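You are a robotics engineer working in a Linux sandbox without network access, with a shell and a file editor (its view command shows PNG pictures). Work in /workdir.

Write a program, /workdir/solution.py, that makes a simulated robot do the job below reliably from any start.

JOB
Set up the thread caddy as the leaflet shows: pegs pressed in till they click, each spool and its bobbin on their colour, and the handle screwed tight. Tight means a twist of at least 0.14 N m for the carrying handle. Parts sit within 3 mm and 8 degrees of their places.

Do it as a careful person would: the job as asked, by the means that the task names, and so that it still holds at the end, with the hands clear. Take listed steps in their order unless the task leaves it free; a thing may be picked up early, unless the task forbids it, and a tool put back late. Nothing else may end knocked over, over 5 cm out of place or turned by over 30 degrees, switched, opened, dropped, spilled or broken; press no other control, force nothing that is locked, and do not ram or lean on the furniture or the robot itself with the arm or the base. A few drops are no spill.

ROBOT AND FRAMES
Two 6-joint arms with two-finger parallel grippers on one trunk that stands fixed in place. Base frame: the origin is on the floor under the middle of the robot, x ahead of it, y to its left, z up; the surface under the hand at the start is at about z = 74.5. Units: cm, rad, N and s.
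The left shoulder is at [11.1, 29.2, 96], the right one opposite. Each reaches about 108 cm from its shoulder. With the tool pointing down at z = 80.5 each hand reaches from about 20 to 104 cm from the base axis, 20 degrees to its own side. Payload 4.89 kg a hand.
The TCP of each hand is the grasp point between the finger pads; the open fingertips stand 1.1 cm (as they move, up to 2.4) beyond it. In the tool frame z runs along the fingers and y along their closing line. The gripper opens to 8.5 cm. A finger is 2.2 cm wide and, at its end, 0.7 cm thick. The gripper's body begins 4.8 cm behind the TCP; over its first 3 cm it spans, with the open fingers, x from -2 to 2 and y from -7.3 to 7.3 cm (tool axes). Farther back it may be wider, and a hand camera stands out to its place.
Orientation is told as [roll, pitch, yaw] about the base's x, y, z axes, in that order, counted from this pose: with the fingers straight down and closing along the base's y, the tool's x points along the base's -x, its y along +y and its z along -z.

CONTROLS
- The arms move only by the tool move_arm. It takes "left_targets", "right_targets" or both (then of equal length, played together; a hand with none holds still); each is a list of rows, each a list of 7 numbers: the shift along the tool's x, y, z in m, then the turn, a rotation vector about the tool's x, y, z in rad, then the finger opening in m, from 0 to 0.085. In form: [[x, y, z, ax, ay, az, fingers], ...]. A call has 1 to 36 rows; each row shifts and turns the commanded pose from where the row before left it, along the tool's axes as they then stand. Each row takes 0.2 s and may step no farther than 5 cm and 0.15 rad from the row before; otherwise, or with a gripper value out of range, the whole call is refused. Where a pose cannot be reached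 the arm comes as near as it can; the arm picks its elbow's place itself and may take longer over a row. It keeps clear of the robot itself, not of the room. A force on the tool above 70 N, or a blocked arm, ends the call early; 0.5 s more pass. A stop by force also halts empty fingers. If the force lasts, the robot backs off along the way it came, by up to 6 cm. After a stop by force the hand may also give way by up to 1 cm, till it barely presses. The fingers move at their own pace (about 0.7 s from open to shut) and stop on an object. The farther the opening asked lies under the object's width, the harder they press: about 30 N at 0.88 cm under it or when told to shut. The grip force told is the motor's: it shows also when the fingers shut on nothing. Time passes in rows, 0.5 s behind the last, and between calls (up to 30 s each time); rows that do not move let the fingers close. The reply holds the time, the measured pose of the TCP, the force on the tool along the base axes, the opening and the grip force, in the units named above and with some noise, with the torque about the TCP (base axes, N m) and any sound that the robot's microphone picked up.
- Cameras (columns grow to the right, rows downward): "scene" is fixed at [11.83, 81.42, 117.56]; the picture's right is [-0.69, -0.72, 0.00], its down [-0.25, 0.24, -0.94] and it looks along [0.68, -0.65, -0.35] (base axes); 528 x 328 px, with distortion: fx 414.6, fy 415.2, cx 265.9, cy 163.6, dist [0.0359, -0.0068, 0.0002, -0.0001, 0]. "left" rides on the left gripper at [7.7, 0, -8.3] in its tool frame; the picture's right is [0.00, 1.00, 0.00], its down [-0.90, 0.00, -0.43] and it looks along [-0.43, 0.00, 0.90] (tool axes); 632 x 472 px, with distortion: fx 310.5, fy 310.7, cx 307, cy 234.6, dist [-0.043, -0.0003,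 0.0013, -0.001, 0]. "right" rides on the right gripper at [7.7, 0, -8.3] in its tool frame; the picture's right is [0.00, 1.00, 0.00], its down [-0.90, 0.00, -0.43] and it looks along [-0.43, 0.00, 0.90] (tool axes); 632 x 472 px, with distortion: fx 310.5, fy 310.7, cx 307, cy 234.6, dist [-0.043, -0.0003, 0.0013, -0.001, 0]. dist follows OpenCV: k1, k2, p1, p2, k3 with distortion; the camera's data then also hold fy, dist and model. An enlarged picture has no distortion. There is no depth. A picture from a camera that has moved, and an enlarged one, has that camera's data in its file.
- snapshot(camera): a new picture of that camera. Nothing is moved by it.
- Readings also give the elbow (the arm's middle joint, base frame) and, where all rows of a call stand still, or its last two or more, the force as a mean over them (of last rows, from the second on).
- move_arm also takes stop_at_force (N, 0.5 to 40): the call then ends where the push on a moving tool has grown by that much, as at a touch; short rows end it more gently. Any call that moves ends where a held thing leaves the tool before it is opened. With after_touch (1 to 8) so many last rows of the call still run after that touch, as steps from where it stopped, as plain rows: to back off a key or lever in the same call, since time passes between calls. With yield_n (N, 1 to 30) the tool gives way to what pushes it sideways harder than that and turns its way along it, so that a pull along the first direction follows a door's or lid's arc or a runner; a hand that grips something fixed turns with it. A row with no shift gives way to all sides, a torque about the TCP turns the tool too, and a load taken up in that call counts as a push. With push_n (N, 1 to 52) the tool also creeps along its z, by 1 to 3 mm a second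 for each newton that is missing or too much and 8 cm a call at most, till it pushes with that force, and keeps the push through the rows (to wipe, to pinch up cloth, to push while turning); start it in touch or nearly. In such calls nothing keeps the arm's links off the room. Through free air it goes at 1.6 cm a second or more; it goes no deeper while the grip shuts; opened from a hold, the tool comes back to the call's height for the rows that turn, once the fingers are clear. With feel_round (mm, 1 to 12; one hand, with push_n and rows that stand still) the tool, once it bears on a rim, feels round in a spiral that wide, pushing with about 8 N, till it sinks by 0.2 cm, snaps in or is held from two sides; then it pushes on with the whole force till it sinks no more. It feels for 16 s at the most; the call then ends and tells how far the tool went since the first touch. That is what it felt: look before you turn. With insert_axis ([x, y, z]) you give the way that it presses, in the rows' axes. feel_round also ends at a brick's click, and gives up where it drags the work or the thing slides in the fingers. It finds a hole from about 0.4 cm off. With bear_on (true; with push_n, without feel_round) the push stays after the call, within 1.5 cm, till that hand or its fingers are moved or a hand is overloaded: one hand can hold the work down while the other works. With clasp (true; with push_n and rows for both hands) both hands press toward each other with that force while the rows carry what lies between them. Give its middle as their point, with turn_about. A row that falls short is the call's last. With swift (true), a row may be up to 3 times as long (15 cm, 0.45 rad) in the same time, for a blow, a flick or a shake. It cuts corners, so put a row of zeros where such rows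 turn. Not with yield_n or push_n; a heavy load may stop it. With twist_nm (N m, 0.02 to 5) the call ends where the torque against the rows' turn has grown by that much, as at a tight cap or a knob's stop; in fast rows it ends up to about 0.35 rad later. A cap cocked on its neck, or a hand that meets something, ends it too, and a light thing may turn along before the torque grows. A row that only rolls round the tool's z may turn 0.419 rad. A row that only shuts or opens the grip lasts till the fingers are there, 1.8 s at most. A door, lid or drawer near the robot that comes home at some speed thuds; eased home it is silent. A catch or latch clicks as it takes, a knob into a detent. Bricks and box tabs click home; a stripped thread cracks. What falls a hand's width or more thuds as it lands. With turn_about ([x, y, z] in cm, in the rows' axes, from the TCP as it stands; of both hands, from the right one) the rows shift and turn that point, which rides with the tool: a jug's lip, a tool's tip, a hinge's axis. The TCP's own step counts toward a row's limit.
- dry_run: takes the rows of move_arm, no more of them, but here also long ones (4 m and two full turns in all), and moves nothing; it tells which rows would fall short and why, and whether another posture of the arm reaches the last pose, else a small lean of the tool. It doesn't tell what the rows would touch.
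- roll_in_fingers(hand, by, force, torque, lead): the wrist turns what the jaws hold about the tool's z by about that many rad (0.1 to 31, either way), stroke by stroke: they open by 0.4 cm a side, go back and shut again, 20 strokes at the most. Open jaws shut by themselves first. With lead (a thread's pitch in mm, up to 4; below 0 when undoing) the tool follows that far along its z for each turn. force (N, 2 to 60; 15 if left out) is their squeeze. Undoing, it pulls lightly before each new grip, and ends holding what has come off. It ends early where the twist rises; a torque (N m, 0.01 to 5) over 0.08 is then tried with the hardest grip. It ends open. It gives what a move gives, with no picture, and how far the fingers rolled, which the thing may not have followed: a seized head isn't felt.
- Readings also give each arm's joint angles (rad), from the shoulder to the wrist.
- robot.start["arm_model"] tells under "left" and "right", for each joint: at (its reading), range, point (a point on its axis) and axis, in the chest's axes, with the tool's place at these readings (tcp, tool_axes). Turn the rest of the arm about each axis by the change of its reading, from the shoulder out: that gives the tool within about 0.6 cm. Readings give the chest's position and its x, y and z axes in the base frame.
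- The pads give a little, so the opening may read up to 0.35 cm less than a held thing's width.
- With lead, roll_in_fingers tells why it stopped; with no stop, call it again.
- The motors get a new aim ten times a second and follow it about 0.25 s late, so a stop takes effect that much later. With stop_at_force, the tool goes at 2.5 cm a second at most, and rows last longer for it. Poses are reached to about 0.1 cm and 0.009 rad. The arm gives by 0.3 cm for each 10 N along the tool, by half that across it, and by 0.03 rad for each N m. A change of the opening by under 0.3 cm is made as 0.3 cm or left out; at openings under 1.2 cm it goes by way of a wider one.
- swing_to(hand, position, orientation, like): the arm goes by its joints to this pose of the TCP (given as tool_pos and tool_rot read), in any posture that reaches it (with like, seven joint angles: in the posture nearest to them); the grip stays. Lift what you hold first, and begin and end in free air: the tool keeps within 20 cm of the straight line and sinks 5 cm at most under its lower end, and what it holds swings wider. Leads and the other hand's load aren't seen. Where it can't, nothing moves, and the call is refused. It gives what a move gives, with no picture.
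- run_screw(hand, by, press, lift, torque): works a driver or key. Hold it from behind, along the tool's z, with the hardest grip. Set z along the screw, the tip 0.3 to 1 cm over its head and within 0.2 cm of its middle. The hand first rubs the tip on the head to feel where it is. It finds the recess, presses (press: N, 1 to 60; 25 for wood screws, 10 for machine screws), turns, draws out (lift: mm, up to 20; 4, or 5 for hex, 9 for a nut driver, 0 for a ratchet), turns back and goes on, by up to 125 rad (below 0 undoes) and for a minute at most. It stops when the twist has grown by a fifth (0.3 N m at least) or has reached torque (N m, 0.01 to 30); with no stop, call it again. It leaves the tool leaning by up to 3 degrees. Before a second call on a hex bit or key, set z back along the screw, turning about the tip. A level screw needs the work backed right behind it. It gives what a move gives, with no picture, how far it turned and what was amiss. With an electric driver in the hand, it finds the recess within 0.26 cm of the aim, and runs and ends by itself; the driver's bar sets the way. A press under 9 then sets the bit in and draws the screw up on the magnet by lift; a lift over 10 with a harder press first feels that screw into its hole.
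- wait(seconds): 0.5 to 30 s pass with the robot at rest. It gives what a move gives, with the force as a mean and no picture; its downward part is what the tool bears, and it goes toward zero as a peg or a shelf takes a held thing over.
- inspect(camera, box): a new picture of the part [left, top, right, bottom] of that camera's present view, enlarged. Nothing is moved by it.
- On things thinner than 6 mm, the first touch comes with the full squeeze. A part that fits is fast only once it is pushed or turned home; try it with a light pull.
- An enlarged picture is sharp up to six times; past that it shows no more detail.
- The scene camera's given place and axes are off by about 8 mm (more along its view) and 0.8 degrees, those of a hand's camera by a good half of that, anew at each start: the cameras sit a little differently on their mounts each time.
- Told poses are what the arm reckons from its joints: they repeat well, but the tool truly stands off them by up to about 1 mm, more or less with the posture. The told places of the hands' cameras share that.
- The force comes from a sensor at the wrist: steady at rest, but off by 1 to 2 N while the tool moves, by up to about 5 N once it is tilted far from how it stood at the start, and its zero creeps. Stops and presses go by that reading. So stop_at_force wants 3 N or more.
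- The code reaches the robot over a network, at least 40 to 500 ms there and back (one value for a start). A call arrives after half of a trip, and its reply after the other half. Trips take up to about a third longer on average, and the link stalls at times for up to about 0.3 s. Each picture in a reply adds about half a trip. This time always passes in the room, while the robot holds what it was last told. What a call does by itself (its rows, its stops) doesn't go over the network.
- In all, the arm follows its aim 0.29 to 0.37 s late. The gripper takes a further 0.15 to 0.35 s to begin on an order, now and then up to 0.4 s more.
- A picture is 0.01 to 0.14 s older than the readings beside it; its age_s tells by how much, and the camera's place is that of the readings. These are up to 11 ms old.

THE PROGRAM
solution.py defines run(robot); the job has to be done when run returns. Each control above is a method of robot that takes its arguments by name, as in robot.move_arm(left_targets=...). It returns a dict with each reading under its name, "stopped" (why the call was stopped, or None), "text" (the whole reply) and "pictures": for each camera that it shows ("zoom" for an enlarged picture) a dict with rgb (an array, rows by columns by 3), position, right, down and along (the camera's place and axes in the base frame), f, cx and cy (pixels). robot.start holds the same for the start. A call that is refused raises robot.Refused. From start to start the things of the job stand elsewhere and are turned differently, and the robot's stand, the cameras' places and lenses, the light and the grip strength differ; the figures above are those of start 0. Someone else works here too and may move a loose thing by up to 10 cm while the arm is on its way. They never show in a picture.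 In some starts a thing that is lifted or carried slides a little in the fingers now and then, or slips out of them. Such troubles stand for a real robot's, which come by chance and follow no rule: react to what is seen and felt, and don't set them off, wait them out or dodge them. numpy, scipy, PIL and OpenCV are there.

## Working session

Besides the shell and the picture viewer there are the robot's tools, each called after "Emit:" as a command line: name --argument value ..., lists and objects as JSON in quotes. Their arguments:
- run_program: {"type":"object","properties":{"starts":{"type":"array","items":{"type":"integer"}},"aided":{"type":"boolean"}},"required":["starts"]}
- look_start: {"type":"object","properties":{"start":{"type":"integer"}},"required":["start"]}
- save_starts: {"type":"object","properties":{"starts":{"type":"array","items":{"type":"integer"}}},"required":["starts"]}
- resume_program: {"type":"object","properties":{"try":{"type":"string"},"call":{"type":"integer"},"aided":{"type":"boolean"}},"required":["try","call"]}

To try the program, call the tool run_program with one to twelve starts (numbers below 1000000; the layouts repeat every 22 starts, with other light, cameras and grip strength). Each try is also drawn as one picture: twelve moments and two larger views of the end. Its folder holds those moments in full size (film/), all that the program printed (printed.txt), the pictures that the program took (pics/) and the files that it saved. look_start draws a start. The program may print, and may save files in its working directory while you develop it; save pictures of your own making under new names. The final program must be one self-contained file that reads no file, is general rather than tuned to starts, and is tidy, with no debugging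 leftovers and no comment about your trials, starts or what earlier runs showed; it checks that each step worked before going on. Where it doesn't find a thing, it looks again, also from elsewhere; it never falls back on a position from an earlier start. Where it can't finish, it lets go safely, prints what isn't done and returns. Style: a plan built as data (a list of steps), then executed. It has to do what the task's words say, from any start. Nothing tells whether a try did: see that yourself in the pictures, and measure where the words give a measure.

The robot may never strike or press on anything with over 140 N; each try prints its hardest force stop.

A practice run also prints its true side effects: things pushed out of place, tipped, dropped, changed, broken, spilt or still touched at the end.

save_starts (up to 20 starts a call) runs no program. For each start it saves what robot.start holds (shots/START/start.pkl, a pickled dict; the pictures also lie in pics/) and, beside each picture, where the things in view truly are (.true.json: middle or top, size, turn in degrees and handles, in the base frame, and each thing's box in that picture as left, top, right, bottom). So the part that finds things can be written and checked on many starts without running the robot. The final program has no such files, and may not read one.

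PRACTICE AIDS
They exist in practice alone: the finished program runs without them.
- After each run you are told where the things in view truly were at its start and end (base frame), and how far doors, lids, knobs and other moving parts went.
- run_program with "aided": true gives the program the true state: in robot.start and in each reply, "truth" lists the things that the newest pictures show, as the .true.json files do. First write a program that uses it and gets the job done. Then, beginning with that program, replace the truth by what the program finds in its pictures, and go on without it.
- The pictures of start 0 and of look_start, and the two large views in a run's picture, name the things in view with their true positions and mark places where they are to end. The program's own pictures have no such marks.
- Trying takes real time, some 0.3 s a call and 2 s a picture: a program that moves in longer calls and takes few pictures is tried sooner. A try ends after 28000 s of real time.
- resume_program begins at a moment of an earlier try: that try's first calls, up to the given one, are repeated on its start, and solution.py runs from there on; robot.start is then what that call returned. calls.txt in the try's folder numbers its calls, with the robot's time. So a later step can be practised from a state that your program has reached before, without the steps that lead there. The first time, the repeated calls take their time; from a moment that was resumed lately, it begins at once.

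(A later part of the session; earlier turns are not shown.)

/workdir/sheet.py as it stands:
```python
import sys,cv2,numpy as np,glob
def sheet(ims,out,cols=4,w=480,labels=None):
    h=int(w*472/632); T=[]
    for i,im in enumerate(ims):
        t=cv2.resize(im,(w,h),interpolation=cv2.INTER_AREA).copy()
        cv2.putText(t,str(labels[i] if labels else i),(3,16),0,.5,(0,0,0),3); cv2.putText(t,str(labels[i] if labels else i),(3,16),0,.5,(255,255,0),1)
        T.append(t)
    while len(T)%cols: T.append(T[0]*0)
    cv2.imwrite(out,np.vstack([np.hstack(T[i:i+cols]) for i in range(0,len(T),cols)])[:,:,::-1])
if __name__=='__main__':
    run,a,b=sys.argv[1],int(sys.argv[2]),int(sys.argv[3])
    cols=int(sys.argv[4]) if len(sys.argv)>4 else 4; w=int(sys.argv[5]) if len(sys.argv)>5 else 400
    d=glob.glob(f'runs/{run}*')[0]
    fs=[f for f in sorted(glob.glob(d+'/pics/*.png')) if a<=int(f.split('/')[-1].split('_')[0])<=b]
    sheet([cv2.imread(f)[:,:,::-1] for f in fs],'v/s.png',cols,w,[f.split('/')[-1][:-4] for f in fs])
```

```bash
cd /workdir && cat src/e_arm.py src/g_planning.py
```

```text
# ---------------------------------------------------------------- arms

TOOL_DOWN = np.diag([-1.0, 1.0, -1.0])
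CAMERA_PLACE = np.array([7.7, 0, -8.3])
WIDE_OPEN = 8.5
LOWER_BALL = unit(Box((-1, 1), (-1, 1), (-1, 0.01)).surface(0.25)[0])


@dataclass
class Pose:
    place: np.ndarray
    axes: np.ndarray

    def shifted(self, shift):
        return Pose(self.place + shift, self.axes)

    @property
    def yaw(self):
        return float(np.arctan2(-self.axes[0, 1], self.axes[1, 1]))


def tool_axes(yaw, lean):
    """The tool with a level closing line. A positive lean points the fingers away from the camera's side."""
    return turn(yaw * Z) @ turn(-lean * Y) @ TOOL_DOWN


def fingertip(gap):
    """How far the fingertips stand beyond the TCP at this opening."""
    return float(np.sqrt(5.75 ** 2 - (gap / 2 - 0.55) ** 2) - 3.3)


def hand_shape(gap):
    return _hand_shape(round(float(gap) * 20) / 20)


def _hand_shape(gap):
    half, tip = gap / 2, fingertip(gap)
    blocks = [Box((-2, 2), (-3, 3), (-8.5, -4.8)), Box((-5.4, 3.6), (-3.6, 3.6), (-14, -8)),
              Box((3.6, 9.7), (-1.4, 1.4), (-12, -9.3)), Box((6.9, 9.5), (-1.4, 1.4), (-9.3, -8.4))]
    for side in (-1, 1):
        def finger(width, inner, outer, back, front):
            blocks.append(Box((-width, width), (side * inner, side * outer), (tip - back, tip - front)))
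        finger(1.1, half, half + 0.75, 3.75, 0)
        finger(0.9, half + 0.7, half + 1.4, 4.2, 0.65)
        finger(2.0, half, half + 1.4, 6, 3.9)
        for k in range(3):
            finger(1.4, half, np.interp(k, (-0.7, 2), (half + 3.2, 7.3)), 11 if k == 2 else 5.4 + 1.3 * k, 4.1 + 1.3 * k)
    return Shape(*blocks)


class Arm:
    """One arm: its readings, its reach, its camera and its plain moves."""

    def __init__(self, robot, side):
        self.robot, self.side = robot, side
        self.sign = 1 if side == "left" else -1
        self.mount, self.white = np.zeros(6), np.ones(3)
        model = robot.start["arm_model"][side]
        points, axes = np.array(model["point"]), np.array(model["axis"])
        self.root = points[0] + robot.start["chest position"]
        self.span = sum(np.linalg.norm(np.cross(points[b] - points[a], axes[1])) for a, b in ((1, 3), (3, 4)))
        self.sideways = (model["tcp"] - points[0]) @ axes[1]
        self.wrist_link = abs((points[6] - points[5]) @ axes[5])
        self.tool_length = abs((model["tcp"] - points[5]) @ axes[6])
        self.camera = View(robot.start["pictures"][side])
        self.read(robot.start)
        self.camera_axes = self.pose.axes.T @ self.camera.told_axes
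        self.opening, self.load, self.load_gap = WIDE_OPEN, None, 0.0
        self.park = Pose(np.array([42, 52 * self.sign, 110.0]), TOOL_DOWN)

    def read(self, reply):
        tilt = Rotation.from_euler("xyz", reply[f"{self.side}_tool_rot"]).as_matrix()
        self.pose = Pose(np.array(reply[f"{self.side}_tool_pos"], float), tilt @ TOOL_DOWN)
        self.gap = reply[f"{self.side}_finger_gap"]
        self.force = np.array(reply[f"{self.side}_ft_force"], float)
        self.moment = np.array(reply[f"{self.side}_moment"], float)
        return reply

    def posture(self, pose):
        """For a pose: the spare reach, the wrist's roll and side bend, the arm's heading and its two wrist joints."""
        tool = pose.axes[:, 2]
        wrist = pose.place - self.tool_length * tool
        out = wrist - self.root
        heading = np.arctan2(out[1], out[0]) - np.arcsin(np.clip(self.sideways / np.hypot(*out[:2]), -1, 1))
        across = np.array([-np.sin(heading), np.cos(heading), 0])
        link = unit(np.cross(tool, across))
        inner = wrist - self.wrist_link * link
        spare = self.span - np.linalg.norm(np.cross(inner - self.root, across))
        roll = np.arctan2(np.cross(pose.axes[:, 0], -link) @ tool, pose.axes[:, 0] @ -link)
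        return spare, roll, np.arcsin(abs(tool @ across)), heading, (wrist, inner, inner - self.sideways * across)

    def reaches(self, pose, spare=1.5):
        left, roll, bend, _, _ = self.posture(pose)
        return spare < left < 55 and abs(roll) < 2.9 and bend < 1.2 and self.sign * pose.place[1] > -35

    def drawn_in(self, pose):
        """The pose, brought toward the shoulder as far as is needed to reach it."""
        for _ in range(4):
            short = 1.0 - self.posture(pose)[0]
            if short > 0:
                pose = pose.shifted((short + 0.1) * unit((self.root - pose.place + self.tool_length * pose.axes[:, 2]) * [1, 1, 0]))
        return pose

    def bulk(self, pose, gap):
        """Points on the hand and round the joints of the wrist."""
        joints = (pose.place - 18 * pose.axes[:, 2], *self.posture(pose)[4])
        return np.concatenate([self.hand(pose, gap).points(0.35)]
                              + [joint + radius * LOWER_BALL for joint, radius in zip(joints, (5.5, 6.5, 6.5, 6.5))])

    def between(self, a, b, pace, swivel=0.14):
        """Poses from a to b along a straight line, turning the way that the wrist's range allows."""
        (_, roll_a, _, heading_a, _), (_, roll_b, _, heading_b, _) = self.posture(a), self.posture(b)
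        allowed = roll_b - roll_a + heading_b - heading_a
        yaw = allowed + wrapped(b.yaw - a.yaw - allowed)
        rest = Rotation.from_matrix(turn(-yaw * Z) @ b.axes @ a.axes.T).as_rotvec()
        count = int(np.ceil(max(np.linalg.norm(b.place - a.place) / pace,
                                np.linalg.norm(rest + yaw * Z) / swivel, 1e-3)))
        return [Pose(a.place + t * (b.place - a.place), turn(t * yaw * Z) @ turn(t * rest) @ a.axes)
                for t in np.arange(1, count + 1) / count]

    def play(self, rows, **options):
        rows = [[float(x) for x in row] + [self.opening / 100] for row in rows]
        reply = self.read(self.robot.move_arm(**{f"{self.side}_targets": rows}, **options))
        if self.load and self.gap < self.load_gap - 0.35:
            self.load = None
            raise Lost("it has slipped out of the fingers")
        return reply

    def move(self, *goals, pace=4.0, **options):
        """Passes through the goals in straight lines. Gives the last reply, which tells of any stop."""
        path = [self.pose]
        for goal in goals:
            path += self.between(path[-1], goal, pace)
        rows = [np.r_[(b.place - a.place) @ a.axes / 100, Rotation.from_matrix(a.axes.T @ b.axes).as_rotvec()]
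                for a, b in zip(path, path[1:])]
        for first in range(0, len(rows), 36):
            reply = self.play(rows[first:first + 36], **options)
            if reply["stopped"]:
                break
        return reply

    def set_fingers(self, opening):
        self.opening = float(np.clip(opening, 0, WIDE_OPEN))
        return self.play([np.zeros(6)] * 3)

    def hand(self, pose=None, gap=None):
        pose = pose or self.pose
        return Body(hand_shape(self.gap if gap is None else gap), pose.place, pose.axes)

    def jaws(self):
        """The fingers and the space between them."""
        half = self.gap / 2 + 0.7
        return Body(Shape(Box((-1, 1), (-half, half), (-4.8, fingertip(self.gap) - 0.2))), self.pose.place, self.pose.axes)

    def take(self, body):
        """Notes that the hand holds this body."""
        self.load = replace(body, place=(body.place - self.pose.place) @ self.pose.axes, axes=self.pose.axes.T @ body.axes)
        self.load_gap = self.gap

    def held(self, pose=None):
        pose = pose or self.pose
        return replace(self.load, place=pose.place + pose.axes @ self.load.place, axes=pose.axes @ self.load.axes)

    def slack(self):
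        """How far the load could slide down and still hang in the fingers."""
        return float(np.clip(self.held().points(0.5)[:, 2].max() - self.hand().points(0.35)[:, 2].min(), 0.5, 5.5))

    def pose_to_put(self, target):
        """The nearest pose that has the load where the target is."""
        axes = swing(self.held().axis, target.axis) @ self.pose.axes
        return Pose(target.place - axes @ self.load.place, axes)

    def camera_at(self, pose, gap=None):
        """What the camera's view would be at this pose, without a picture."""
        view = copy.copy(self.camera)
        view.told_eye, view.told_axes = pose.place + pose.axes @ CAMERA_PLACE, pose.axes @ self.camera_axes
        view.blockers = [self.hand(pose, gap)]
        view.remount(self.mount)
        return view

    def picture(self, target=None, width=None):
        """A new picture: the whole view, or an enlarged one that is so wide at the target."""
        if target is None:
            taken = self.robot.snapshot(camera=self.side)["pictures"][self.side]
        else:
            camera = self.camera_at(self.pose)
            half = np.minimum(width / camera.pixel_size(target), camera.size[0]) * camera.size / camera.size[0] / 2
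            centre = np.clip(camera.project(target), half, camera.size - half)
            box = [int(round(x)) for x in np.r_[centre - half, centre + half]]
            taken = self.robot.inspect(camera=self.side, box=box)["pictures"]["zoom"]
        return View(taken, self.mount, [self.hand()], self.white)

    def aimed_at(self, target, yaw, slant, distance, above_axis=0.1):
        """The pose from which the camera sees the target at this slant from straight down."""
        axes = tool_axes(yaw, slant + above_axis - angle_between(self.camera_axes[:, 2], Z))
        eye = target - distance * (turn(yaw * Z) @ [np.sin(slant), 0, -np.cos(slant)])
        return Pose(eye - axes @ CAMERA_PLACE, axes)


# ---------------------------------------------------------------- planning a part's way

# A plan's cost grows with the tool's tilt, with a poor grip and with too little room (in cells of the relief).
ROOM_COSTS = {8: 0, 6: 0.1, 4: 0.4, 3: 0.9, 2: 2, 1: 5, 0: np.inf}
PICK_MARGINS, PUT_MARGINS = ((2.7, 0), (1.5, 0), (0.9, 0)), ((1.4, 0), (0.7, 0.4))
STEEPEST, SEAT_WEIGHT = 1.1, 3
# The cost of a stop on the way, about that of standing up a lying part, and the most that one move may cost.
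DETOUR, RAISING, COSTLIEST = 2.0, 10.5, 18
RISE = 7.5


@dataclass(eq=False)
class Hold:
    """The tool's pose in the frame of the part that it holds."""

    place: np.ndarray
    axes: np.ndarray
    lean: float
    grip: Grip
    cost: float

    def on(self, body):
        return Pose(body.to_base(self.place), body.axes @ self.axes)


@dataclass
class Reach:
    """A part as a hand meets it, with the opening that the fingers have beside it."""

    cost: float
    body: Body = None
    opening: float = 0.0


@dataclass
class Transfer:
    arm: Arm
    hold: Hold
    pick: Reach
    put: Reach
    cost: float
    to_seat: bool = False


@functools.lru_cache(maxsize=None)
def holds(kind):
    """All the ways to hold a part."""
    found = []
    for grip in kind.grips:
        offsets = sorted({side * offset for offset in grip.offsets for side in (-1, 1)})
        for lean, offset in itertools.product([np.pi / 2] if grip.endwise else np.pi / 20 * np.arange(-20, 20), offsets):
            axes = tool_axes(0, lean) @ turn(np.pi / 2 * grip.endwise * Z)
            place = grip.height * Z + axes @ [offset, 0, grip.reach - fingertip(grip.width)]
            points = (kind.shape.surface(0.25)[0] - place) @ axes
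            if abs(offset * np.cos(lean)) < 0.8 and not hand_shape(grip.width + 0.5).contains(points - 0.5 * Z).any():
                found.append(Hold(place, axes, lean, grip, grip.cost + abs(offset)))
    return found


def turns_true(hold):
    """Whether a hold has the handle by its knob and in line with the tool."""
    return hold.lean == 0 and abs(hold.place[0]) < 0.1 and hold.grip.width > 3


def tilt_of(direction):
    return angle_between(direction, Z)


def tilt_cost(tilt):
    return 1.5 * tilt + 2 * tilt ** 2 if tilt < STEEPEST else np.inf


def squared(body, yaw):
    """The same round part with its y axis level; if it stands upright, at this yaw."""
    heading = np.arctan2(body.axis[1], body.axis[0]) if abs(body.axis[2]) < 0.999 else yaw
    frame = turn(heading * Z) @ turn(tilt_of(body.axis) * Y)
    return replace(body, axes=swing(frame[:, 2], body.axis) @ frame)


def spun(body, count=24):
    return [replace(body, axes=body.axes @ turn(2 * np.pi * k / count * Z)) for k in range(count)]


def swivelled(body):
    """A part that is to be put down, at each yaw that it may have."""
    if body.axis[2] > 0.99:
        return spun(body)
    return [turned.moved(np.zeros(3), turn(0.3 * k * Z)) for turned in spun(body, 2) for k in (-1, 0, 1)]


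def best_reach(arm, hold, bodies, around, limit, with_part=None, weight=1):
    """The cheapest way for this hold to meet one of the bodies, coming straight down, or None.

    The relief around is all but the part itself; a part that is to be picked up is in the second relief too.
    """
    options = []
    for body in bodies:
        pose = hold.on(body)
        cost = weight * tilt_cost(tilt_of(-pose.axes[:, 2]))
        if cost < limit and arm.reaches(pose) and arm.reaches(pose.shifted(RISE * Z), 1.0):
            spare, roll = arm.posture(pose)[:2]
            options.append((cost + 0.05 * roll ** 2 + 0.1 * max(5 - spare, 0), body, pose))
    best = Reach(limit)
    for cost, body, pose in sorted(options, key=lambda option: option[0]):
        if cost >= best.cost:
            break
        shut = ROOM_COSTS[around.room(arm.bulk(pose, hold.grip.width))]
        width = hold.grip.width if with_part or hold.grip.endwise else 2 * body.shape.radius
        for margin, penalty in PICK_MARGINS if with_part else PUT_MARGINS:
            if cost + shut + penalty < best.cost:
                opening = min(width + margin, WIDE_OPEN)
                opened = ROOM_COSTS[(with_part or around).room(arm.bulk(pose, opening))]
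                if cost + max(shut, opened) + penalty < best.cost:
                    best = Reach(cost + max(shut, opened) + penalty, body, opening)
    return best if best.body else None


class Picks:
    """The ways in which the arms can take a part that lies there, worked out as they are asked for."""

    def __init__(self, kind, body, around):
        self.kind, self.around, self.with_part = kind, around, around.plus([body])
        ends = [body, turned_over(body)] if kind.reversible else [body]
        self.ends = [spun(squared(end, around.frame.yaw)) for end in ends]
        self._reaches = {}

    def reach(self, arm, hold, end):
        key = arm, hold, end
        if key not in self._reaches:
            self._reaches[key] = best_reach(arm, hold, self.ends[end], self.around, COSTLIEST, self.with_part)
        return self._reaches[key]

    def transfer(self, arms, target, limit, step=None):
        """The cheapest way to bring the part to the target, which with a step is that step's seat; or None."""
        weight = SEAT_WEIGHT if step else 1
        options = []
        for hold, (end, bodies) in itertools.product(holds(self.kind), enumerate(self.ends)):
            if step and (hold.grip.endwise or step.finish == "screw" and not turns_true(hold)):
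                continue
            taking, giving = (tilt_cost(abs(abs(hold.lean) - tilt_of(body.axis))) for body in (bodies[0], target))
            options.append((hold.cost + taking + weight * giving, weight * giving, hold, end))
        around, targets, best = self.around.cleared(target), swivelled(target), None
        for least, giving, hold, end in sorted(options, key=lambda option: option[0]):
            for arm in arms:
                pick = least < limit and self.reach(arm, hold, end)
                if pick and hold.cost + pick.cost + giving < limit:
                    put = best_reach(arm, hold, targets, around, limit - hold.cost - pick.cost, weight=weight)
                    if put:
                        best = Transfer(arm, hold, pick, put, hold.cost + pick.cost + put.cost, bool(step))
                        limit = best.cost - 0.05
        return best


def free_spots(relief, near, count):
    """Places on the mat with much room round them, not far from the given points."""
    free = (np.abs(relief.heights - MAT_Z) < 0.05).astype(np.uint8)
    room = cv2.distanceTransform(free, cv2.DIST_L2, 5)[::7, ::7].ravel() * relief.CELL
    places = relief.grid(MAT_Z)[::7, ::7].reshape(-1, 3)
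    scores = np.minimum(room, 8) - 0.06 * sum(np.linalg.norm((places - point)[:, :2], axis=1) for point in near)
    spots = []
    for index in np.argsort(-scores):
        if room[index] > 3.5 and all(np.linalg.norm(places[index] - spot) > 7 for spot in spots):
            spots.append(places[index])
            if len(spots) == count:
                break
    return spots


def laid_down(kind, spot, yaw, relief):
    """A part lying on its side at a spot, with its top toward the yaw."""
    ways = [Body(kind.shape, np.zeros(3), turn(yaw * Z) @ turn(tilt * Y)) for tilt in np.pi / 2 + 0.01 * np.arange(-10, 11)]
    body = min(ways, key=lambda way: way.middle[2] - way.points()[:, 2].min())
    return relief.rested(body.moved(spot - body.middle))


def plan_transfer(scene, step, arms, all_arms):
    """The next move of a step's part: to its seat, or else to a spot from where that is easier. None if there is none."""
    kind, seat = step.kind, scene.seated(step, step.proud)
    around = scene.relief(but=step)
    spots = free_spots(around, [seat.place, scene.loose[step].middle], 6)
    standing = [Body(kind.shape, spot, scene.caddy.axes) for spot in spots if kind.name != "peg"]

    def lying():
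        for yaw, spot in itertools.product(np.pi + np.array([0, 0.9, -0.9, 1.8, -1.8]), spots):
            body = laid_down(kind, spot, yaw, around)
            if body.points()[:, 2].min() < MAT_Z + 0.1:
                yield body

    def route(body, hands, stops, limit):
        """The first move of the cheapest way on, directly or by one of the stops, and the cost of it all."""
        picks = Picks(kind, body, around)
        best = picks.transfer(hands, seat, min(limit, COSTLIEST), step)
        limit = best.cost if best else limit
        for stop in stops:
            upright = stop.axis[2] > 0.99
            spare = limit - DETOUR - (0.5 if upright else RAISING)
            if spare <= 0:
                break
            first = picks.transfer(hands, stop, min(spare, COSTLIEST))
            if first:
                second, rest = route(stop, all_arms, [] if upright else standing[:3], limit - DETOUR - first.cost - 0.5)
                if second:
                    best, limit = first, first.cost + DETOUR + rest
        return best, limit

    return route(scene.loose[step], arms, itertools.chain(standing, lying()), 3 * COSTLIEST)[0]


def viewpoints(arm, body, others, relief):
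    """Two poses from which the camera sees a body well, from different sides, or else none."""
    heading = arm.posture(Pose(body.middle, TOOL_DOWN))[3]
    points, options = thinned(body.points(0.5), 40), []
    for swivel, slant in itertools.product(0.45 * np.arange(-5, 6), (0.3, 0.55, 0.8)):
        for distance in (20, 25, 31):
            pose = arm.aimed_at(body.middle, heading + swivel, slant, distance)
            if arm.reaches(pose, 2) and relief.depth(arm.bulk(pose, arm.opening), 1.2) < -1.5:
                view = arm.camera_at(pose)
                cost = 3 * hidden(points, view.eye, others).mean() + 0.06 * swivel ** 2 + abs(slant - 0.55) + 0.04 * distance
                options.append((cost, view.eye - body.middle, pose))
                break
    if len(options) < 2:
        return []
    pair = min(itertools.combinations(options, 2),
               key=lambda two: two[0][0] + two[1][0] + 3 * max(0.7 - angle_between(two[0][1], two[1][1]), 0))
    return sorted((option[2] for option in pair), key=lambda pose: np.linalg.norm(pose.axes - arm.pose.axes))
```

```bash
cd /workdir && cat case.py x_log.py x_drop.py x_set.py tf.py td.py ed.py sj.py; ls runs | tail -20; ls runs/024_start6 | head -80
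```

```text
from sv import *
np.set_printoptions(precision=2,suppress=True,linewidth=200)
def mk(b): return None if b is None else Body(globals()[b[0]],b[1],b[2],b[3])
def case(path):
    D=pickle.load(open(glob.glob(path)[0],'rb')); V=[]
    for d in D['views']:
        v=View.__new__(View); v.__dict__.update(d); v.of_interest=True; v.rgb=cv2.imdecode(d['rgb'],1); v.blockers=[Body(hand_shape(v.hand[2]),v.hand[0],v.hand[1])]; V.append(v)
    D['views']=V; D['body']=mk(D['body']); D['others']=[mk(o) for o in D['others']]
    return D
class FakeRobot:
    start=pickle.load(open(sorted(glob.glob('/workdir/shots/*/start.pkl'))[0],'rb'))
def restore(S):
    """Worker from a saved state"""
    w=Worker(FakeRobot,PLAN); c=w.scene=Scene(PLAN,mk(S['caddy'])); c.rack=mk(S['rack'])
    c.ground=Relief(mk(S['frame']),(cv2.imdecode(S['heights'],-1)/100+TABLE_Z).astype(np.float32),S['limits'])
    c.loose={PLAN[k]:mk(b) for k,b in S['loose'].items()}; c.done=[PLAN[k] for k in S['done']]
    for a,d in zip(w.arms,S['arms']):
        a.mount,a.white,a.opening,a.pose,a.gap=d['mount'],d['white'],d['opening'],Pose(*d['pose']),d['gap']
        if a.side==S['arm']: w.arm=a
    return w
def state(run,k): return restore(pickle.load(open(glob.glob(f'runs/{run}/state{k:02d}.pkl')[0],'rb')))
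@functools.lru_cache(None)
def picfiles(run):
    ns=[int(l.split()[0]) for l in open(f'runs/{run}/calls.txt') if 'inspect' in l or 'snapshot' in l]
    return dict(zip(ns,sorted(glob.glob(f'runs/{run}/pics/*.png'),key=lambda f:int(f.split('/')[-1].split('_')[0]))[3:]))
def pic(run,n,arm,gap=0):
    f=picfiles(run)[n]; d=json.load(open(f[:-3]+'json')); d['rgb']=cv2.imread(f)[...,::-1].copy()
    v=View(d,arm.mount,[],arm.white); axes=v.told_axes@arm.camera_axes.T; v.blockers=[arm.hand(Pose(v.told_eye-axes@CAMERA_PLACE,axes),gap)]; v.tag=n
    return v
def parts(b,V,o):
    return f"sup {fit(b,V,o,[1e-4]*6,(0.05,))[1]:.2f} paint {paint_match(b,V,o).mean():.2f}"
def crop(v,b,others=(),size=300,outline=True,pad=1.3):
    u=v.project(b.points(.5)); c=(u.min(0)+u.max(0))/2; h=np.ptp(u,axis=0).max()/2*pad; s=size/2/h
    im=cv2.warpAffine(v.rgb,np.array([[s,0,size/2-s*c[0]],[0,s,size/2-s*c[1]]]),(size,size),flags=cv2.INTER_CUBIC)
    if outline:
        for p in (v.project(seen_edges(b,v,list(others),.2)[0])-c)*s+size/2: cv2.circle(im,(int(p[0]*8),int(p[1]*8)),8,(0,255,255),-1,cv2.LINE_AA,3)
    return im
# dev-only instrumentation
import pickle, time, traceback, sys
np.set_printoptions(precision=2, suppress=True, linewidth=170)
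_L = dict(n=0, truth={}, w=None, step=None, t0=time.time(), views=[], fits=[], clock=0)
_log = open('log.txt', 'w')
def L(*a): print(f"{_L['clock']:.0f}s", *a, file=_log, flush=True)
def _dump(v): 
    d = {k: x for k, x in v.__dict__.items() if k not in ('of_interest', 'blockers')}; d['rgb'] = cv2.imencode('.jpg', v.rgb, [1, 97])[1]; return d
class _R:
    def __init__(s, r): s.r = r; s.start = r.start; s.Refused = r.Refused
    def __getattr__(s, name):
        f = getattr(s.r, name)
        def g(**k):
            t0 = time.time(); rep = f(**k); T = _L.setdefault('T', {}); T[name[:4]] = T.get(name[:4], 0) + time.time() - t0; _L['n'] += 1; _L['clock'] = rep.get('clock', _L['clock'])
            for t in rep.get('truth') or []: _L['truth'][t['name']] = t
            if name not in ('inspect', 'snapshot'):
                extra = [l for l in rep['text'].splitlines() if not l.startswith(('left', 'right', 'chest', 'clock', 'stopped'))]
                opts = {a[:6]: b for a, b in k.items() if 'targets' not in a and a != 'insert_axis'}
                st = rep['stopped'] or ''
                if 'force on the tool changed' in st: st = 'TOUCH'
                if st or extra or set(opts) - {'stop_a'}:
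                    sd = _L['w'].arm.side
                    L('   call', _L['n'], name[:4], opts, 'z', rep[sd + '_tool_pos'][2], 'F', np.array(rep[sd + '_ft_force']).round(1), 'Mz', rep[sd + '_moment'][2], 'gap', rep[sd + '_finger_gap'], st[:150], ' / '.join(extra)[:300])
            return rep
        return g
def _err(step, body):
    c = [t for n, t in _L['truth'].items() if step.kind.name.split()[0] in n and step.thread in n]
    if not c: return ''
    m = body.to_base([0, 0, body.shape.height / 2]); t = min(c, key=lambda t: np.linalg.norm(m - t['centre']))
    if step.kind.name == 'peg' and np.linalg.norm((m - t['centre'])[:2]) > 2: return ''
    return f"err{m - t['centre']} tilt {np.degrees(tilt_of(head_up(body).axis)):.1f}/{t.get('tilt')}"
def _wrap(cls, name, before=None, after=None):
    f = getattr(cls, name)
    def g(s, *a, **k):
        b = before(s, *a, **k) if before else None
        try: r = f(s, *a, **k)
        except Trouble as e:
            if not hasattr(e, 'told'):
                e.told = 1; L('TROUBLE in', name, 'call', _L['n'], e)
                if _L['views'] and _L['w'].scene and _L['w'].scene.ground: _case('trouble', _L['views'][-2:], _L['w'].scene.loose.get(_L['step']), _L['w'].scene.bodies(but=_L['step']), state=_state(_L['w']))
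                if _L['views']: _shot('trouble', _L['views'][-1], [x for x in [_L['w'].arm.load and _L['w'].arm.held(), _L['w'].scene and _L['w'].scene.loose.get(_L['step'])] if x])
            raise
        if after: after(s, r, b, *a, **k)
        return r
    setattr(cls, name, g)
def _pic(s, v, b, *a, **k):
    v.tag = _L['n']; v.hand = (s.pose.place, s.pose.axes, s.gap); _L['views'].append(v)
    del _L['views'][:-4]
_wrap(Arm, 'picture', None, _pic)
def _shot(name, view, bodies):
    im = view.rgb.copy()
    for b in bodies:
        P, _ = seen_edges(b, view, [o for o in bodies if o is not b], .15)
        for u in view.project(P): cv2.circle(im, (int(round(u[0] * 8)), int(round(u[1] * 8))), 6, (0, 255, 255), -1, cv2.LINE_AA, 3)
    cv2.imwrite(f"{view.tag:04d}_{name}.jpg", im[..., ::-1])
def _b(b): return None if b is None else ([k for k, x in globals().items() if x is b.shape][0], b.place, b.axes, b.colour)
def _case(name, views, body, others, **more):
    pickle.dump(dict(views=[_dump(v) for v in views], body=_b(body), others=[_b(o) for o in others], truth=dict(_L['truth']), step=_L['step'] and PLAN.index(_L['step']), **more), open(f"{views[-1].tag:04d}_{name}.pkl", 'wb'))
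def _state(s):
    c = s.scene
    return dict(n=_L['n'], caddy=_b(c.caddy), rack=_b(c.rack), heights=cv2.imencode('.png', np.round((c.ground.heights - TABLE_Z) * 100).astype(np.uint16))[1], limits=c.ground.limits, frame=_b(c.ground.frame), loose={PLAN.index(k): _b(x) for k, x in c.loose.items()}, done=[PLAN.index(k) for k in c.done], arm=s.arm.side,
                arms=[dict(mount=a.mount, white=a.white, opening=a.opening, pose=(a.pose.place, a.pose.axes), gap=a.gap) for a in s.arms])
def _do(s, step, *a):
    _L['step'] = step; L('==', step.name, f"call {_L['n']} real {time.time() - _L['t0']:.0f}"); pickle.dump(_state(s), open(f"state{PLAN.index(step):02d}.pkl", 'wb'))
_wrap(Worker, 'do', _do)
_wrap(Worker, 'calibrate', None, lambda s, r, b, arm: L('mount', arm.side, arm.mount.round(3), s.scene.caddy.place))
def _look(s, r, b, step, *a):
    r = _L['views'][-2:]
    body = s.scene.loose[step]; L(' look', s.arm.side[0], 'moved', body.middle - b.middle, _err(step, body), f"e {evidence(body, r, s.scene.bodies(but=step)):.2f}")
    for v in r: _shot('look', v, [body])
    _case('look', r, body, s.scene.bodies(but=step), state=_state(s))
_wrap(Worker, 'look', lambda s, step, *a: s.scene.loose[step], _look)
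def _there(s, r, b, step, body):
    v, o = _L['views'][-1], s.scene.bodies(but=step); seen, _ = fit(body, [v], o, (0.1, 0.1, 0.05, 0.02, 0.02, 0.02), narrowing(0.2)); L(f' there e {evidence(seen, [v], o):.2f}', seen.middle - body.middle); _case('there', [v], body, o)
_wrap(Worker, 'still_there', None, _there)
def _fetch(s, step, t):
    p = t.hold.on(t.pick.body); q = t.hold.on(t.put.body)
    L(' pick', f"{t.arm.side[0]}{'' if t.to_seat else '>up' if t.put.body.axis[2] > .9 else '>lie'}[{t.cost:.1f} h{t.hold.cost:.1f} p{t.pick.cost:.1f}/{tilt_of(-p.axes[:, 2]):.1f} q{t.put.cost:.1f}/{tilt_of(-q.axes[:, 2]):.1f}] lean {t.hold.lean:.2f} grip {t.hold.grip.height},{t.hold.grip.reach} at {s.scene.caddy.to_local(t.pick.body.middle).round(1)} ax {(t.pick.body.axis @ s.scene.caddy.axes).round(2)} z {p.place[2]:.2f}")
_wrap(Worker, 'pick_up', _fetch)
_find_held = find_held
def find_held(b, view, others, jaws, slack):
    frame = jaws.axes; _case('load', [view], b, others, frame=frame, slack=slack)
    h, sup = _find_held(b, view, others, jaws, slack)
    L(' load', view.tag, 'shift(tool)', (h.middle - b.middle) @ frame, 'turn', (np.cross(b.axis, h.axis) @ frame).round(3).tolist()[:2], f"sup {sup:.2f}", _err(_L['step'], h)); _shot('load', view, [h])
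    return h, sup
_find_caddy_near = find_caddy_near
def find_caddy_near(b, views, others):
    c, sup = _find_caddy_near(b, views, others); p = _L['step'].seat if _L['step'] else np.zeros(3)
    L(' caddy', c.to_base(p) - b.to_base(p), f"yaw {c.yaw - b.yaw:.3f} sup {sup:.2f}"); return c, sup
_wrap(Worker, 'seat', None, lambda s, r, b, step, t: L(' seated, off', s.arm.held().place - s.scene.seated(step).place))
def _conf(s, r, b, step):
    v = _L['views'][-1]; L(' done', _err(step, s.scene.seated(step))); _shot('done', v, [s.scene.seated(step)])
_wrap(Worker, 'confirm', None, _conf)
def _read(s, r, b, views, *a):
    was, done, t0 = b
    def note(st):
        if r[st] == 0: return 'MISSING'
        body = s.loose[st]; e = _err(st, body); off = e and np.abs(np.array(e[4:e.index(']')].split(), float)).max() > .4
        moved = st in was and np.linalg.norm(body.middle - was[st].middle) > 1
        return f"e{r[st]:.2f} at{s.caddy.to_local(body.middle).round(1)} {e}" if moved or off or st in done else ''
    L('read', len(views), f'pics {time.process_time() - t0:.0f}s', 'REOPENED' * (len(done) > len(s.done)), ' | '.join(f"{st.name} {note(st)}" for st in r if note(st)))
    _case('survey', views, s.caddy, s.bodies()[1:], state=_state(_L['w']), was={PLAN.index(k): _b(x) for k, x in was.items()})
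_wrap(Scene, 'read', lambda s, *a: (dict(s.loose), list(s.done), time.process_time()), _read)
for _n in ('travel', 'go', 'lower', 'refit_load', 'refit_caddy', 'press', 'screw', 'set_down', 'attempt', 'withdraw'): _wrap(Worker, _n)
_wrap(Worker, 'put_aside', lambda s, step: L(' put aside'))
_wrap(Worker, '__init__', lambda s, *a: _L.__setitem__('w', s))
_run = run
def run(robot):
    try: _run(_R(robot))
    except Exception:
        print(traceback.format_exc()[-300:] if not isinstance(sys.exc_info()[1], Trouble) else sys.exc_info()[1]); L(traceback.format_exc())
    w = _L['w']; print('done', len(w.scene.done) if w.scene else None, f"real {time.time() - _L['t0']:.0f} cpu {time.process_time():.0f}"); import resource; L({k: round(x) for k, x in _L['T'].items()}, 'rss', resource.getrusage(0).ru_maxrss // 1024)
# dev only: forced drops
_rng = np.random.default_rng(int(time.time() * 1000) % 100000); _D = dict(armed=False, dropped=[])
def _arm(s, r, b, step, t):
    if PLAN.index(step) in _DROP and step not in _D['dropped']: _D['armed'] = True; _D['dropped'].append(step)
_wrap(Worker, 'pick_up', None, _arm)
_play = Arm.play
def _play2(s, rows, **o):
    if not (_D['armed'] and s.load): return _play(s, rows, **o)
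    _D['armed'] = False; k = int(_rng.integers(0, max(1, min(len(rows) - 2, 12))))
    rows = [[float(x) for x in row] + [(s.opening if i < k else s.load_gap + .4) / 100] for i, row in enumerate(rows)]
    s.read(s.robot.move_arm(**{f"{s.side}_targets": rows}, **o)); s.load = None; s.opening = s.load_gap + .4; _play(s, STILL[:3]); L('FORCED DROP row', k, 'of', len(rows))
    raise Lost('dropped')
Arm.play = _play2
def _run(robot):
    w = Worker(robot, PLAN); w.prepare(); global TRIES; TRIES = 5
    for k in _ONLY:
        try: w.do(PLAN[k])
        except Trouble as e: print(e)
    w.park()
_ONLY=_DROP=[15,16,17,18]
from cstat import *
import time,multiprocessing as mp
np.set_printoptions(precision=2,suppress=True,linewidth=200)
def one(s):
    S=load(s); t=time.time(); V=S['left_tiles']+S['right_tiles']; c=S['left_caddy']
    g=map_ground(c,V); rack=find_rack(c,V,g); g2=g.plus([c,rack]); g2.limits=g.limits; t1=time.time()-t
    pegs=[fit(Body(PEG,rack.to_base(h)-RACK_DEPTH*Z),V,[rack],(.1,.1,.01,.02,.02,.02))[0] for h in RACK_HOLES]
    pe=[evidence(p,framing(V,p),[rack]) for p in pegs]
    TB={(k,b.colour):(b,tl) for k,b,tl in truth_bodies(S)}
    known=list(pegs); out=[]; found={}
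    for k in KINDS.values():
        if k.name=='peg': continue
        for col in (COLOURS if k.paint=='thread' else ['']):
            t0=time.time(); b,e=find_part(k,col,V,[c,rack],known,g2); dt=time.time()-t0
            tb=TB.get((k.name.split()[0],col)); nm=k.name[:3]+col[:1]
            if b is None: out.append(f'!{nm} none'); continue
            known.append(b); found[k.name,col]=(b.place,b.axes); tilt=np.degrees(np.arccos(abs(b.axis[2]) if k.reversible else b.axis[2]))
            d=np.linalg.norm(b.middle-tb[0].middle) if tb else 0; dtl=abs(tilt-min(tb[1],180-tb[1])) if tb else 0
            if d>.25 or dtl>4 or e<.66 or dt>8: out.append(f"{'!' if d>.4 or dtl>8 else ''}{nm} e{e:.2f} d{d:.2f} t{tilt:.0f}/{tb[1] if tb else ''} {dt:.0f}s")
    pickle.dump(dict(found=found,rack=(rack.place,rack.axes),pegs=[(p.place,p.axes) for p in pegs],heights=g.heights,limits=g.limits,caddy=(c.place,c.axes),start={k:v for k,v in S['start'].items()}),open(f'data/world{s}.pkl','wb'))
    return f"{s} {t1:.0f}/{time.time()-t:.0f}s rack{c.to_local(rack.place)[:2]} pegs{min(pe):.2f} "+' | '.join(out)
if __name__=='__main__':
    cv2.setNumThreads(1)
    with mp.Pool(2) as p:
        for r in p.imap(one,[int(a) for a in sys.argv[1:]] or range(22)): print(r,flush=True)
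"""re-read the first survey after each drop; prints where the dropped part is found, and where it was picked next"""
from case import *
import time,os,re,multiprocessing as mp
def cases(pat):
    for d in sorted(glob.glob('runs/'+pat)):
        fs=sorted(glob.glob(d+'/*_survey.pkl')); k=0; dropped=False; lines=open(d+'/log.txt').read().splitlines()
        for i,l in enumerate(lines):
            if 'FORCED' in l or 'slipped' in l: dropped=True
            if re.match(r'\d+s (read|survey)',l):
                if dropped:
                    nxt=next((x for x in lines[i:] if ' pick ' in x),''); m=re.search(r'at (\[.*?\])',nxt)
                    yield fs[k],fs[0],m and m.group(1)
                k+=1; dropped=False
def one(c):
    f,f0,nxt=c; D=case(f); sc=restore(D['state']).scene; first=case(f0)['views'][:16]; st=PLAN[D['step']]
    if 'was' in D: sc.loose={PLAN[k]:mk(b) for k,b in D['was'].items()}
    else: sc.loose.pop(st,0)
    V=D['views'][:16]
    for v in V: v.compare(first)
    t=time.time(); r=sc.read(V,st); b=sc.loose.get(st); p=sc.caddy.to_local(b.middle) if b else np.zeros(3)
    d=np.linalg.norm(p-np.array(nxt[1:-1].split(),float)) if nxt else 9
    im=[crop(v,b,size=200,pad=1.6) for v in (framing(V,b)*2)[:2]] if b and (d>.4 or r[st]<.6) else []
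    return f"{f[5:-11]} {st.kind.name[:3]} {time.time()-t:.0f}s e{r[st]:.2f} d{d:.1f}"+(f" {p.round(1)} next {nxt}" if im else ''),im
if __name__=='__main__':
    cv2.setNumThreads(1); ims=[]
    with mp.Pool(2) as p:
        for r,im in p.imap(one,[c for a in sys.argv[1:] for c in cases(a)]): print(r,flush=True); ims+=im
    if ims: save(grid(ims,6))
def sub(path, old, new):
    path='/workdir/src/'+path if not path.startswith('/') else path
    s=open(path).read(); assert s.count(old)==1, (path, old[:80], s.count(old)); open(path,'w').write(s.replace(old,new))
def func(path, name, new):
    """replace def name (at any indent) up to the next def/class/comment at the same or lower indent"""
    import re
    path='/workdir/src/'+path; L=open(path).read().split('\n')
    idx=[i for i,l in enumerate(L) if re.match(r'\s*def '+name+r'\(',l)]; assert len(idx)==1,(name,idx)
    i=idx[0]; ind=len(L[i])-len(L[i].lstrip()); j=i+1
    while j<len(L) and (not L[j].strip() or len(L[j])-len(L[j].lstrip())>ind): j+=1
    while not L[j-1].strip(): j-=1
    L[i:j]=new.strip('\n').split('\n') if new else []; open(path,'w').write('\n'.join(L))
import sys,glob,cv2
from sheet import sheet
d=sorted(glob.glob(f'runs/{sys.argv[1]}'))[0]
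fs=sorted(f for p in sys.argv[4:] for f in glob.glob(f'{d}/{p}.jpg'))
sheet([cv2.imread(f)[:,:,::-1] for f in fs],'v/s.png',int(sys.argv[2]),int(sys.argv[3]),[f.split('/')[-1][:-4] for f in fs])
021_start21
021_start22
021_start3
021_start8
022_start22
022_start38
022_start42
022_start43
022_start45
022_start46
022_start47
022_start52
023_start0
023_start16
023_start5
023_start9
024_start2
024_start6
024_start7
024_start9
0046_survey.pkl
0049_look.jpg
0051_look.jpg
0051_look.pkl
0053_there.pkl
0055_there.pkl
0055_trouble.jpg
0055_trouble.pkl
0085_survey.pkl
0087_look.jpg
0089_look.jpg
0089_look.pkl
0091_there.pkl
0093_there.pkl
0097_load.jpg
0097_load.pkl
0099_load.jpg
0099_load.pkl
0105_done.jpg
0107_look.jpg
0109_look.jpg
0109_look.pkl
0111_there.pkl
0113_there.pkl
0113_trouble.jpg
0113_trouble.pkl
0143_survey.pkl
0146_look.jpg
0148_look.jpg
0148_look.pkl
0150_there.pkl
0152_there.pkl
0156_load.jpg
0156_load.pkl
0158_load.jpg
0158_load.pkl
0164_done.jpg
0166_look.jpg
0168_look.jpg
0168_look.pkl
0170_there.pkl
0172_trouble.jpg
0172_trouble.pkl
0198_survey.pkl
0201_look.jpg
0203_look.jpg
0203_look.pkl
0205_there.pkl
0207_trouble.jpg
0207_trouble.pkl
0233_survey.pkl
0236_look.jpg
0238_look.jpg
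0238_look.pkl
0240_there.pkl
0242_trouble.jpg
0242_trouble.pkl
0269_survey.pkl
0272_look.jpg
0274_look.jpg
0274_look.pkl
0276_there.pkl
0278_trouble.jpg
0278_trouble.pkl
0304_survey.pkl
0307_look.jpg
0309_look.jpg
0309_look.pkl
0311_there.pkl
0313_trouble.jpg
0313_trouble.pkl
0317_look.jpg
0319_look.jpg
0319_look.pkl
0321_there.pkl
0323_there.pkl
0323_trouble.jpg
0323_trouble.pkl
0353_survey.pkl
0356_look.jpg
```

```bash
cd /workdir && cat sv.py dev.py | head -80; grep -n "tape" -A12 runs/024_start6/log.txt | sed -n 1,50p | cut -c1-220; python sj.py 024_start6 4 400 0166_look 0168_look 0172_trouble 0201_look
```

```text
from dev import *
def load(s):
    D=pickle.load(open(f'/workdir/data/survey{s}.pkl','rb'))
    out={'truth':D['truth'],'start':D['start']}
    for side in('right','left'):
        d=D[side]
        for k in('cal','tiles'):
            L=[]
            for dd,p,R in d[k]:
                v=View.__new__(View); v.__dict__.update(dd); v.__dict__.pop('_smoothed',0); v.of_interest=True; v.blockers=[Body(hand_shape(8.5),p,R)]; v.remount(d['mount']); L.append(v)
            out[side+'_'+k]=L
        w=np.median([guess_white(v.rgb) for v in out[side+'_cal']],0)
        for v in out[side+'_cal']+out[side+'_tiles']: v.white=w
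        out[side+'_caddy']=Body(CADDY,*d['caddy'])
    return out
def grid(ims,cols,w=None):
    if w: ims=[cv2.resize(i,(w,int(i.shape[0]*w/i.shape[1])),interpolation=cv2.INTER_AREA) for i in ims]
    ims=list(ims)+[np.zeros_like(ims[0])]*(-len(ims)%cols)
    return np.vstack([np.hstack(ims[i:i+cols]) for i in range(0,len(ims),cols)])
def save(im,name='v/s.png'): cv2.imwrite(name,np.ascontiguousarray(im[...,::-1]))
if __name__=='__main__':
    S=load(int(sys.argv[1]))
    L,R=S['left_tiles'],S['right_tiles']
    save(grid([v.rgb for v in(L[3],L[0],R[0],R[3],L[2],L[1],R[1],R[2])],4,500))
import glob,pickle,numpy as np,cv2,sys,json
def source(): return ''.join(open(f).read() for f in sorted(glob.glob('/workdir/src/*.py')))
exec(compile(source(),'built','exec'),globals())
from sheet import sheet
def draw(view,bodies,others=(),im=None,col=(0,255,255),step=.1,scale=1):
    im=view.rgb.copy() if im is None else im
    for b in bodies:
        P,_=seen_edges(b,view,[o for o in list(bodies)+list(others) if o is not b],step)
        for u in (view.project(P)+.5)*scale-.5: cv2.circle(im,(int(round(u[0]*8)),int(round(u[1]*8))),8,col,-1,cv2.LINE_AA,3)
    return im
45:284s == tape measure call 164 real 651
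46-292s  look r moved [-0.04  0.05 -0.  ] err[-0.01  0.02 -0.05] tilt 0.0/0 e 0.87
47-292s  pick r>lie[7.9 h2.5 p3.6/0.9 q1.8/0.6] lean -2.20 grip 1.0,0.8 at [  1.  -30.9   1. ] ax [-0.  0. -1.] z 77.53
48-302s  there e 0.72 [-0.12  0.05 -0.07]
49-306s TROUBLE in still_there call 172 it has been moved
50-338s  caddy [ 0.08  0.01 -0.  ] yaw 0.001 sup 0.66
51-338s read 16 pics 5s  peg of the yellow hole e0.86 at[-18.5   4.    3.2] 
52-359s  look r moved [ 0.08 -0.    0.  ] err[-0.    0.02 -0.05] tilt 0.0/0 e 0.87
53-359s  pick r>lie[7.9 h2.5 p3.6/0.9 q1.8/0.6] lean -2.20 grip 1.0,0.8 at [  0.9 -31.    1. ] ax [-0.  0. -1.] z 77.53
54-368s  there e 0.74 [-0.12  0.01 -0.06]
55-372s TROUBLE in still_there call 207 it has been moved
56-404s  caddy [-0.03 -0.   -0.  ] yaw -0.003 sup 0.78
57-404s read 16 pics 5s  
--
74:572s TROUBLE in do call 314 gave up on the tape measure
75-572s == handle call 314 real 1179
76-587s  look l moved [-0.14 -0.07 -0.02]  e 0.81
77-587s  pick l>lie[4.3 h4.0 p0.2/0.0 q0.1/0.0] lean -1.57 grip 0.6,0.9 at [ 2.4 45.1  1.1] ax [-0.75  0.66 -0.04] z 77.99
78-592s  there e 0.88 [0.   0.04 0.03]
79-596s  there e 0.85 [-0.05  0.02  0.06]
80-604s FORCED DROP row 4 of 9
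81-604s TROUBLE in go call 327 dropped
82-633s  caddy [-0.01  0.01 -0.  ] yaw 0.000 sup 0.79
83-633s read 16 pics 8s  handle e0.77 at[ 2.1 38.4  1.6] 
84-655s  look l moved [-0.05 -0.04 -0.01]  e 0.87
85-655s  pick l>up[5.1 h0.2 p1.6/0.6 q3.2/0.9] lean -0.94 grip 4.4,0.9 at [ 2.1 38.4  1.6] ax [-0.94  0.32  0.05] z 78.06
86-658s  there e 0.90 [ 0.03 -0.01 -0.02]
```

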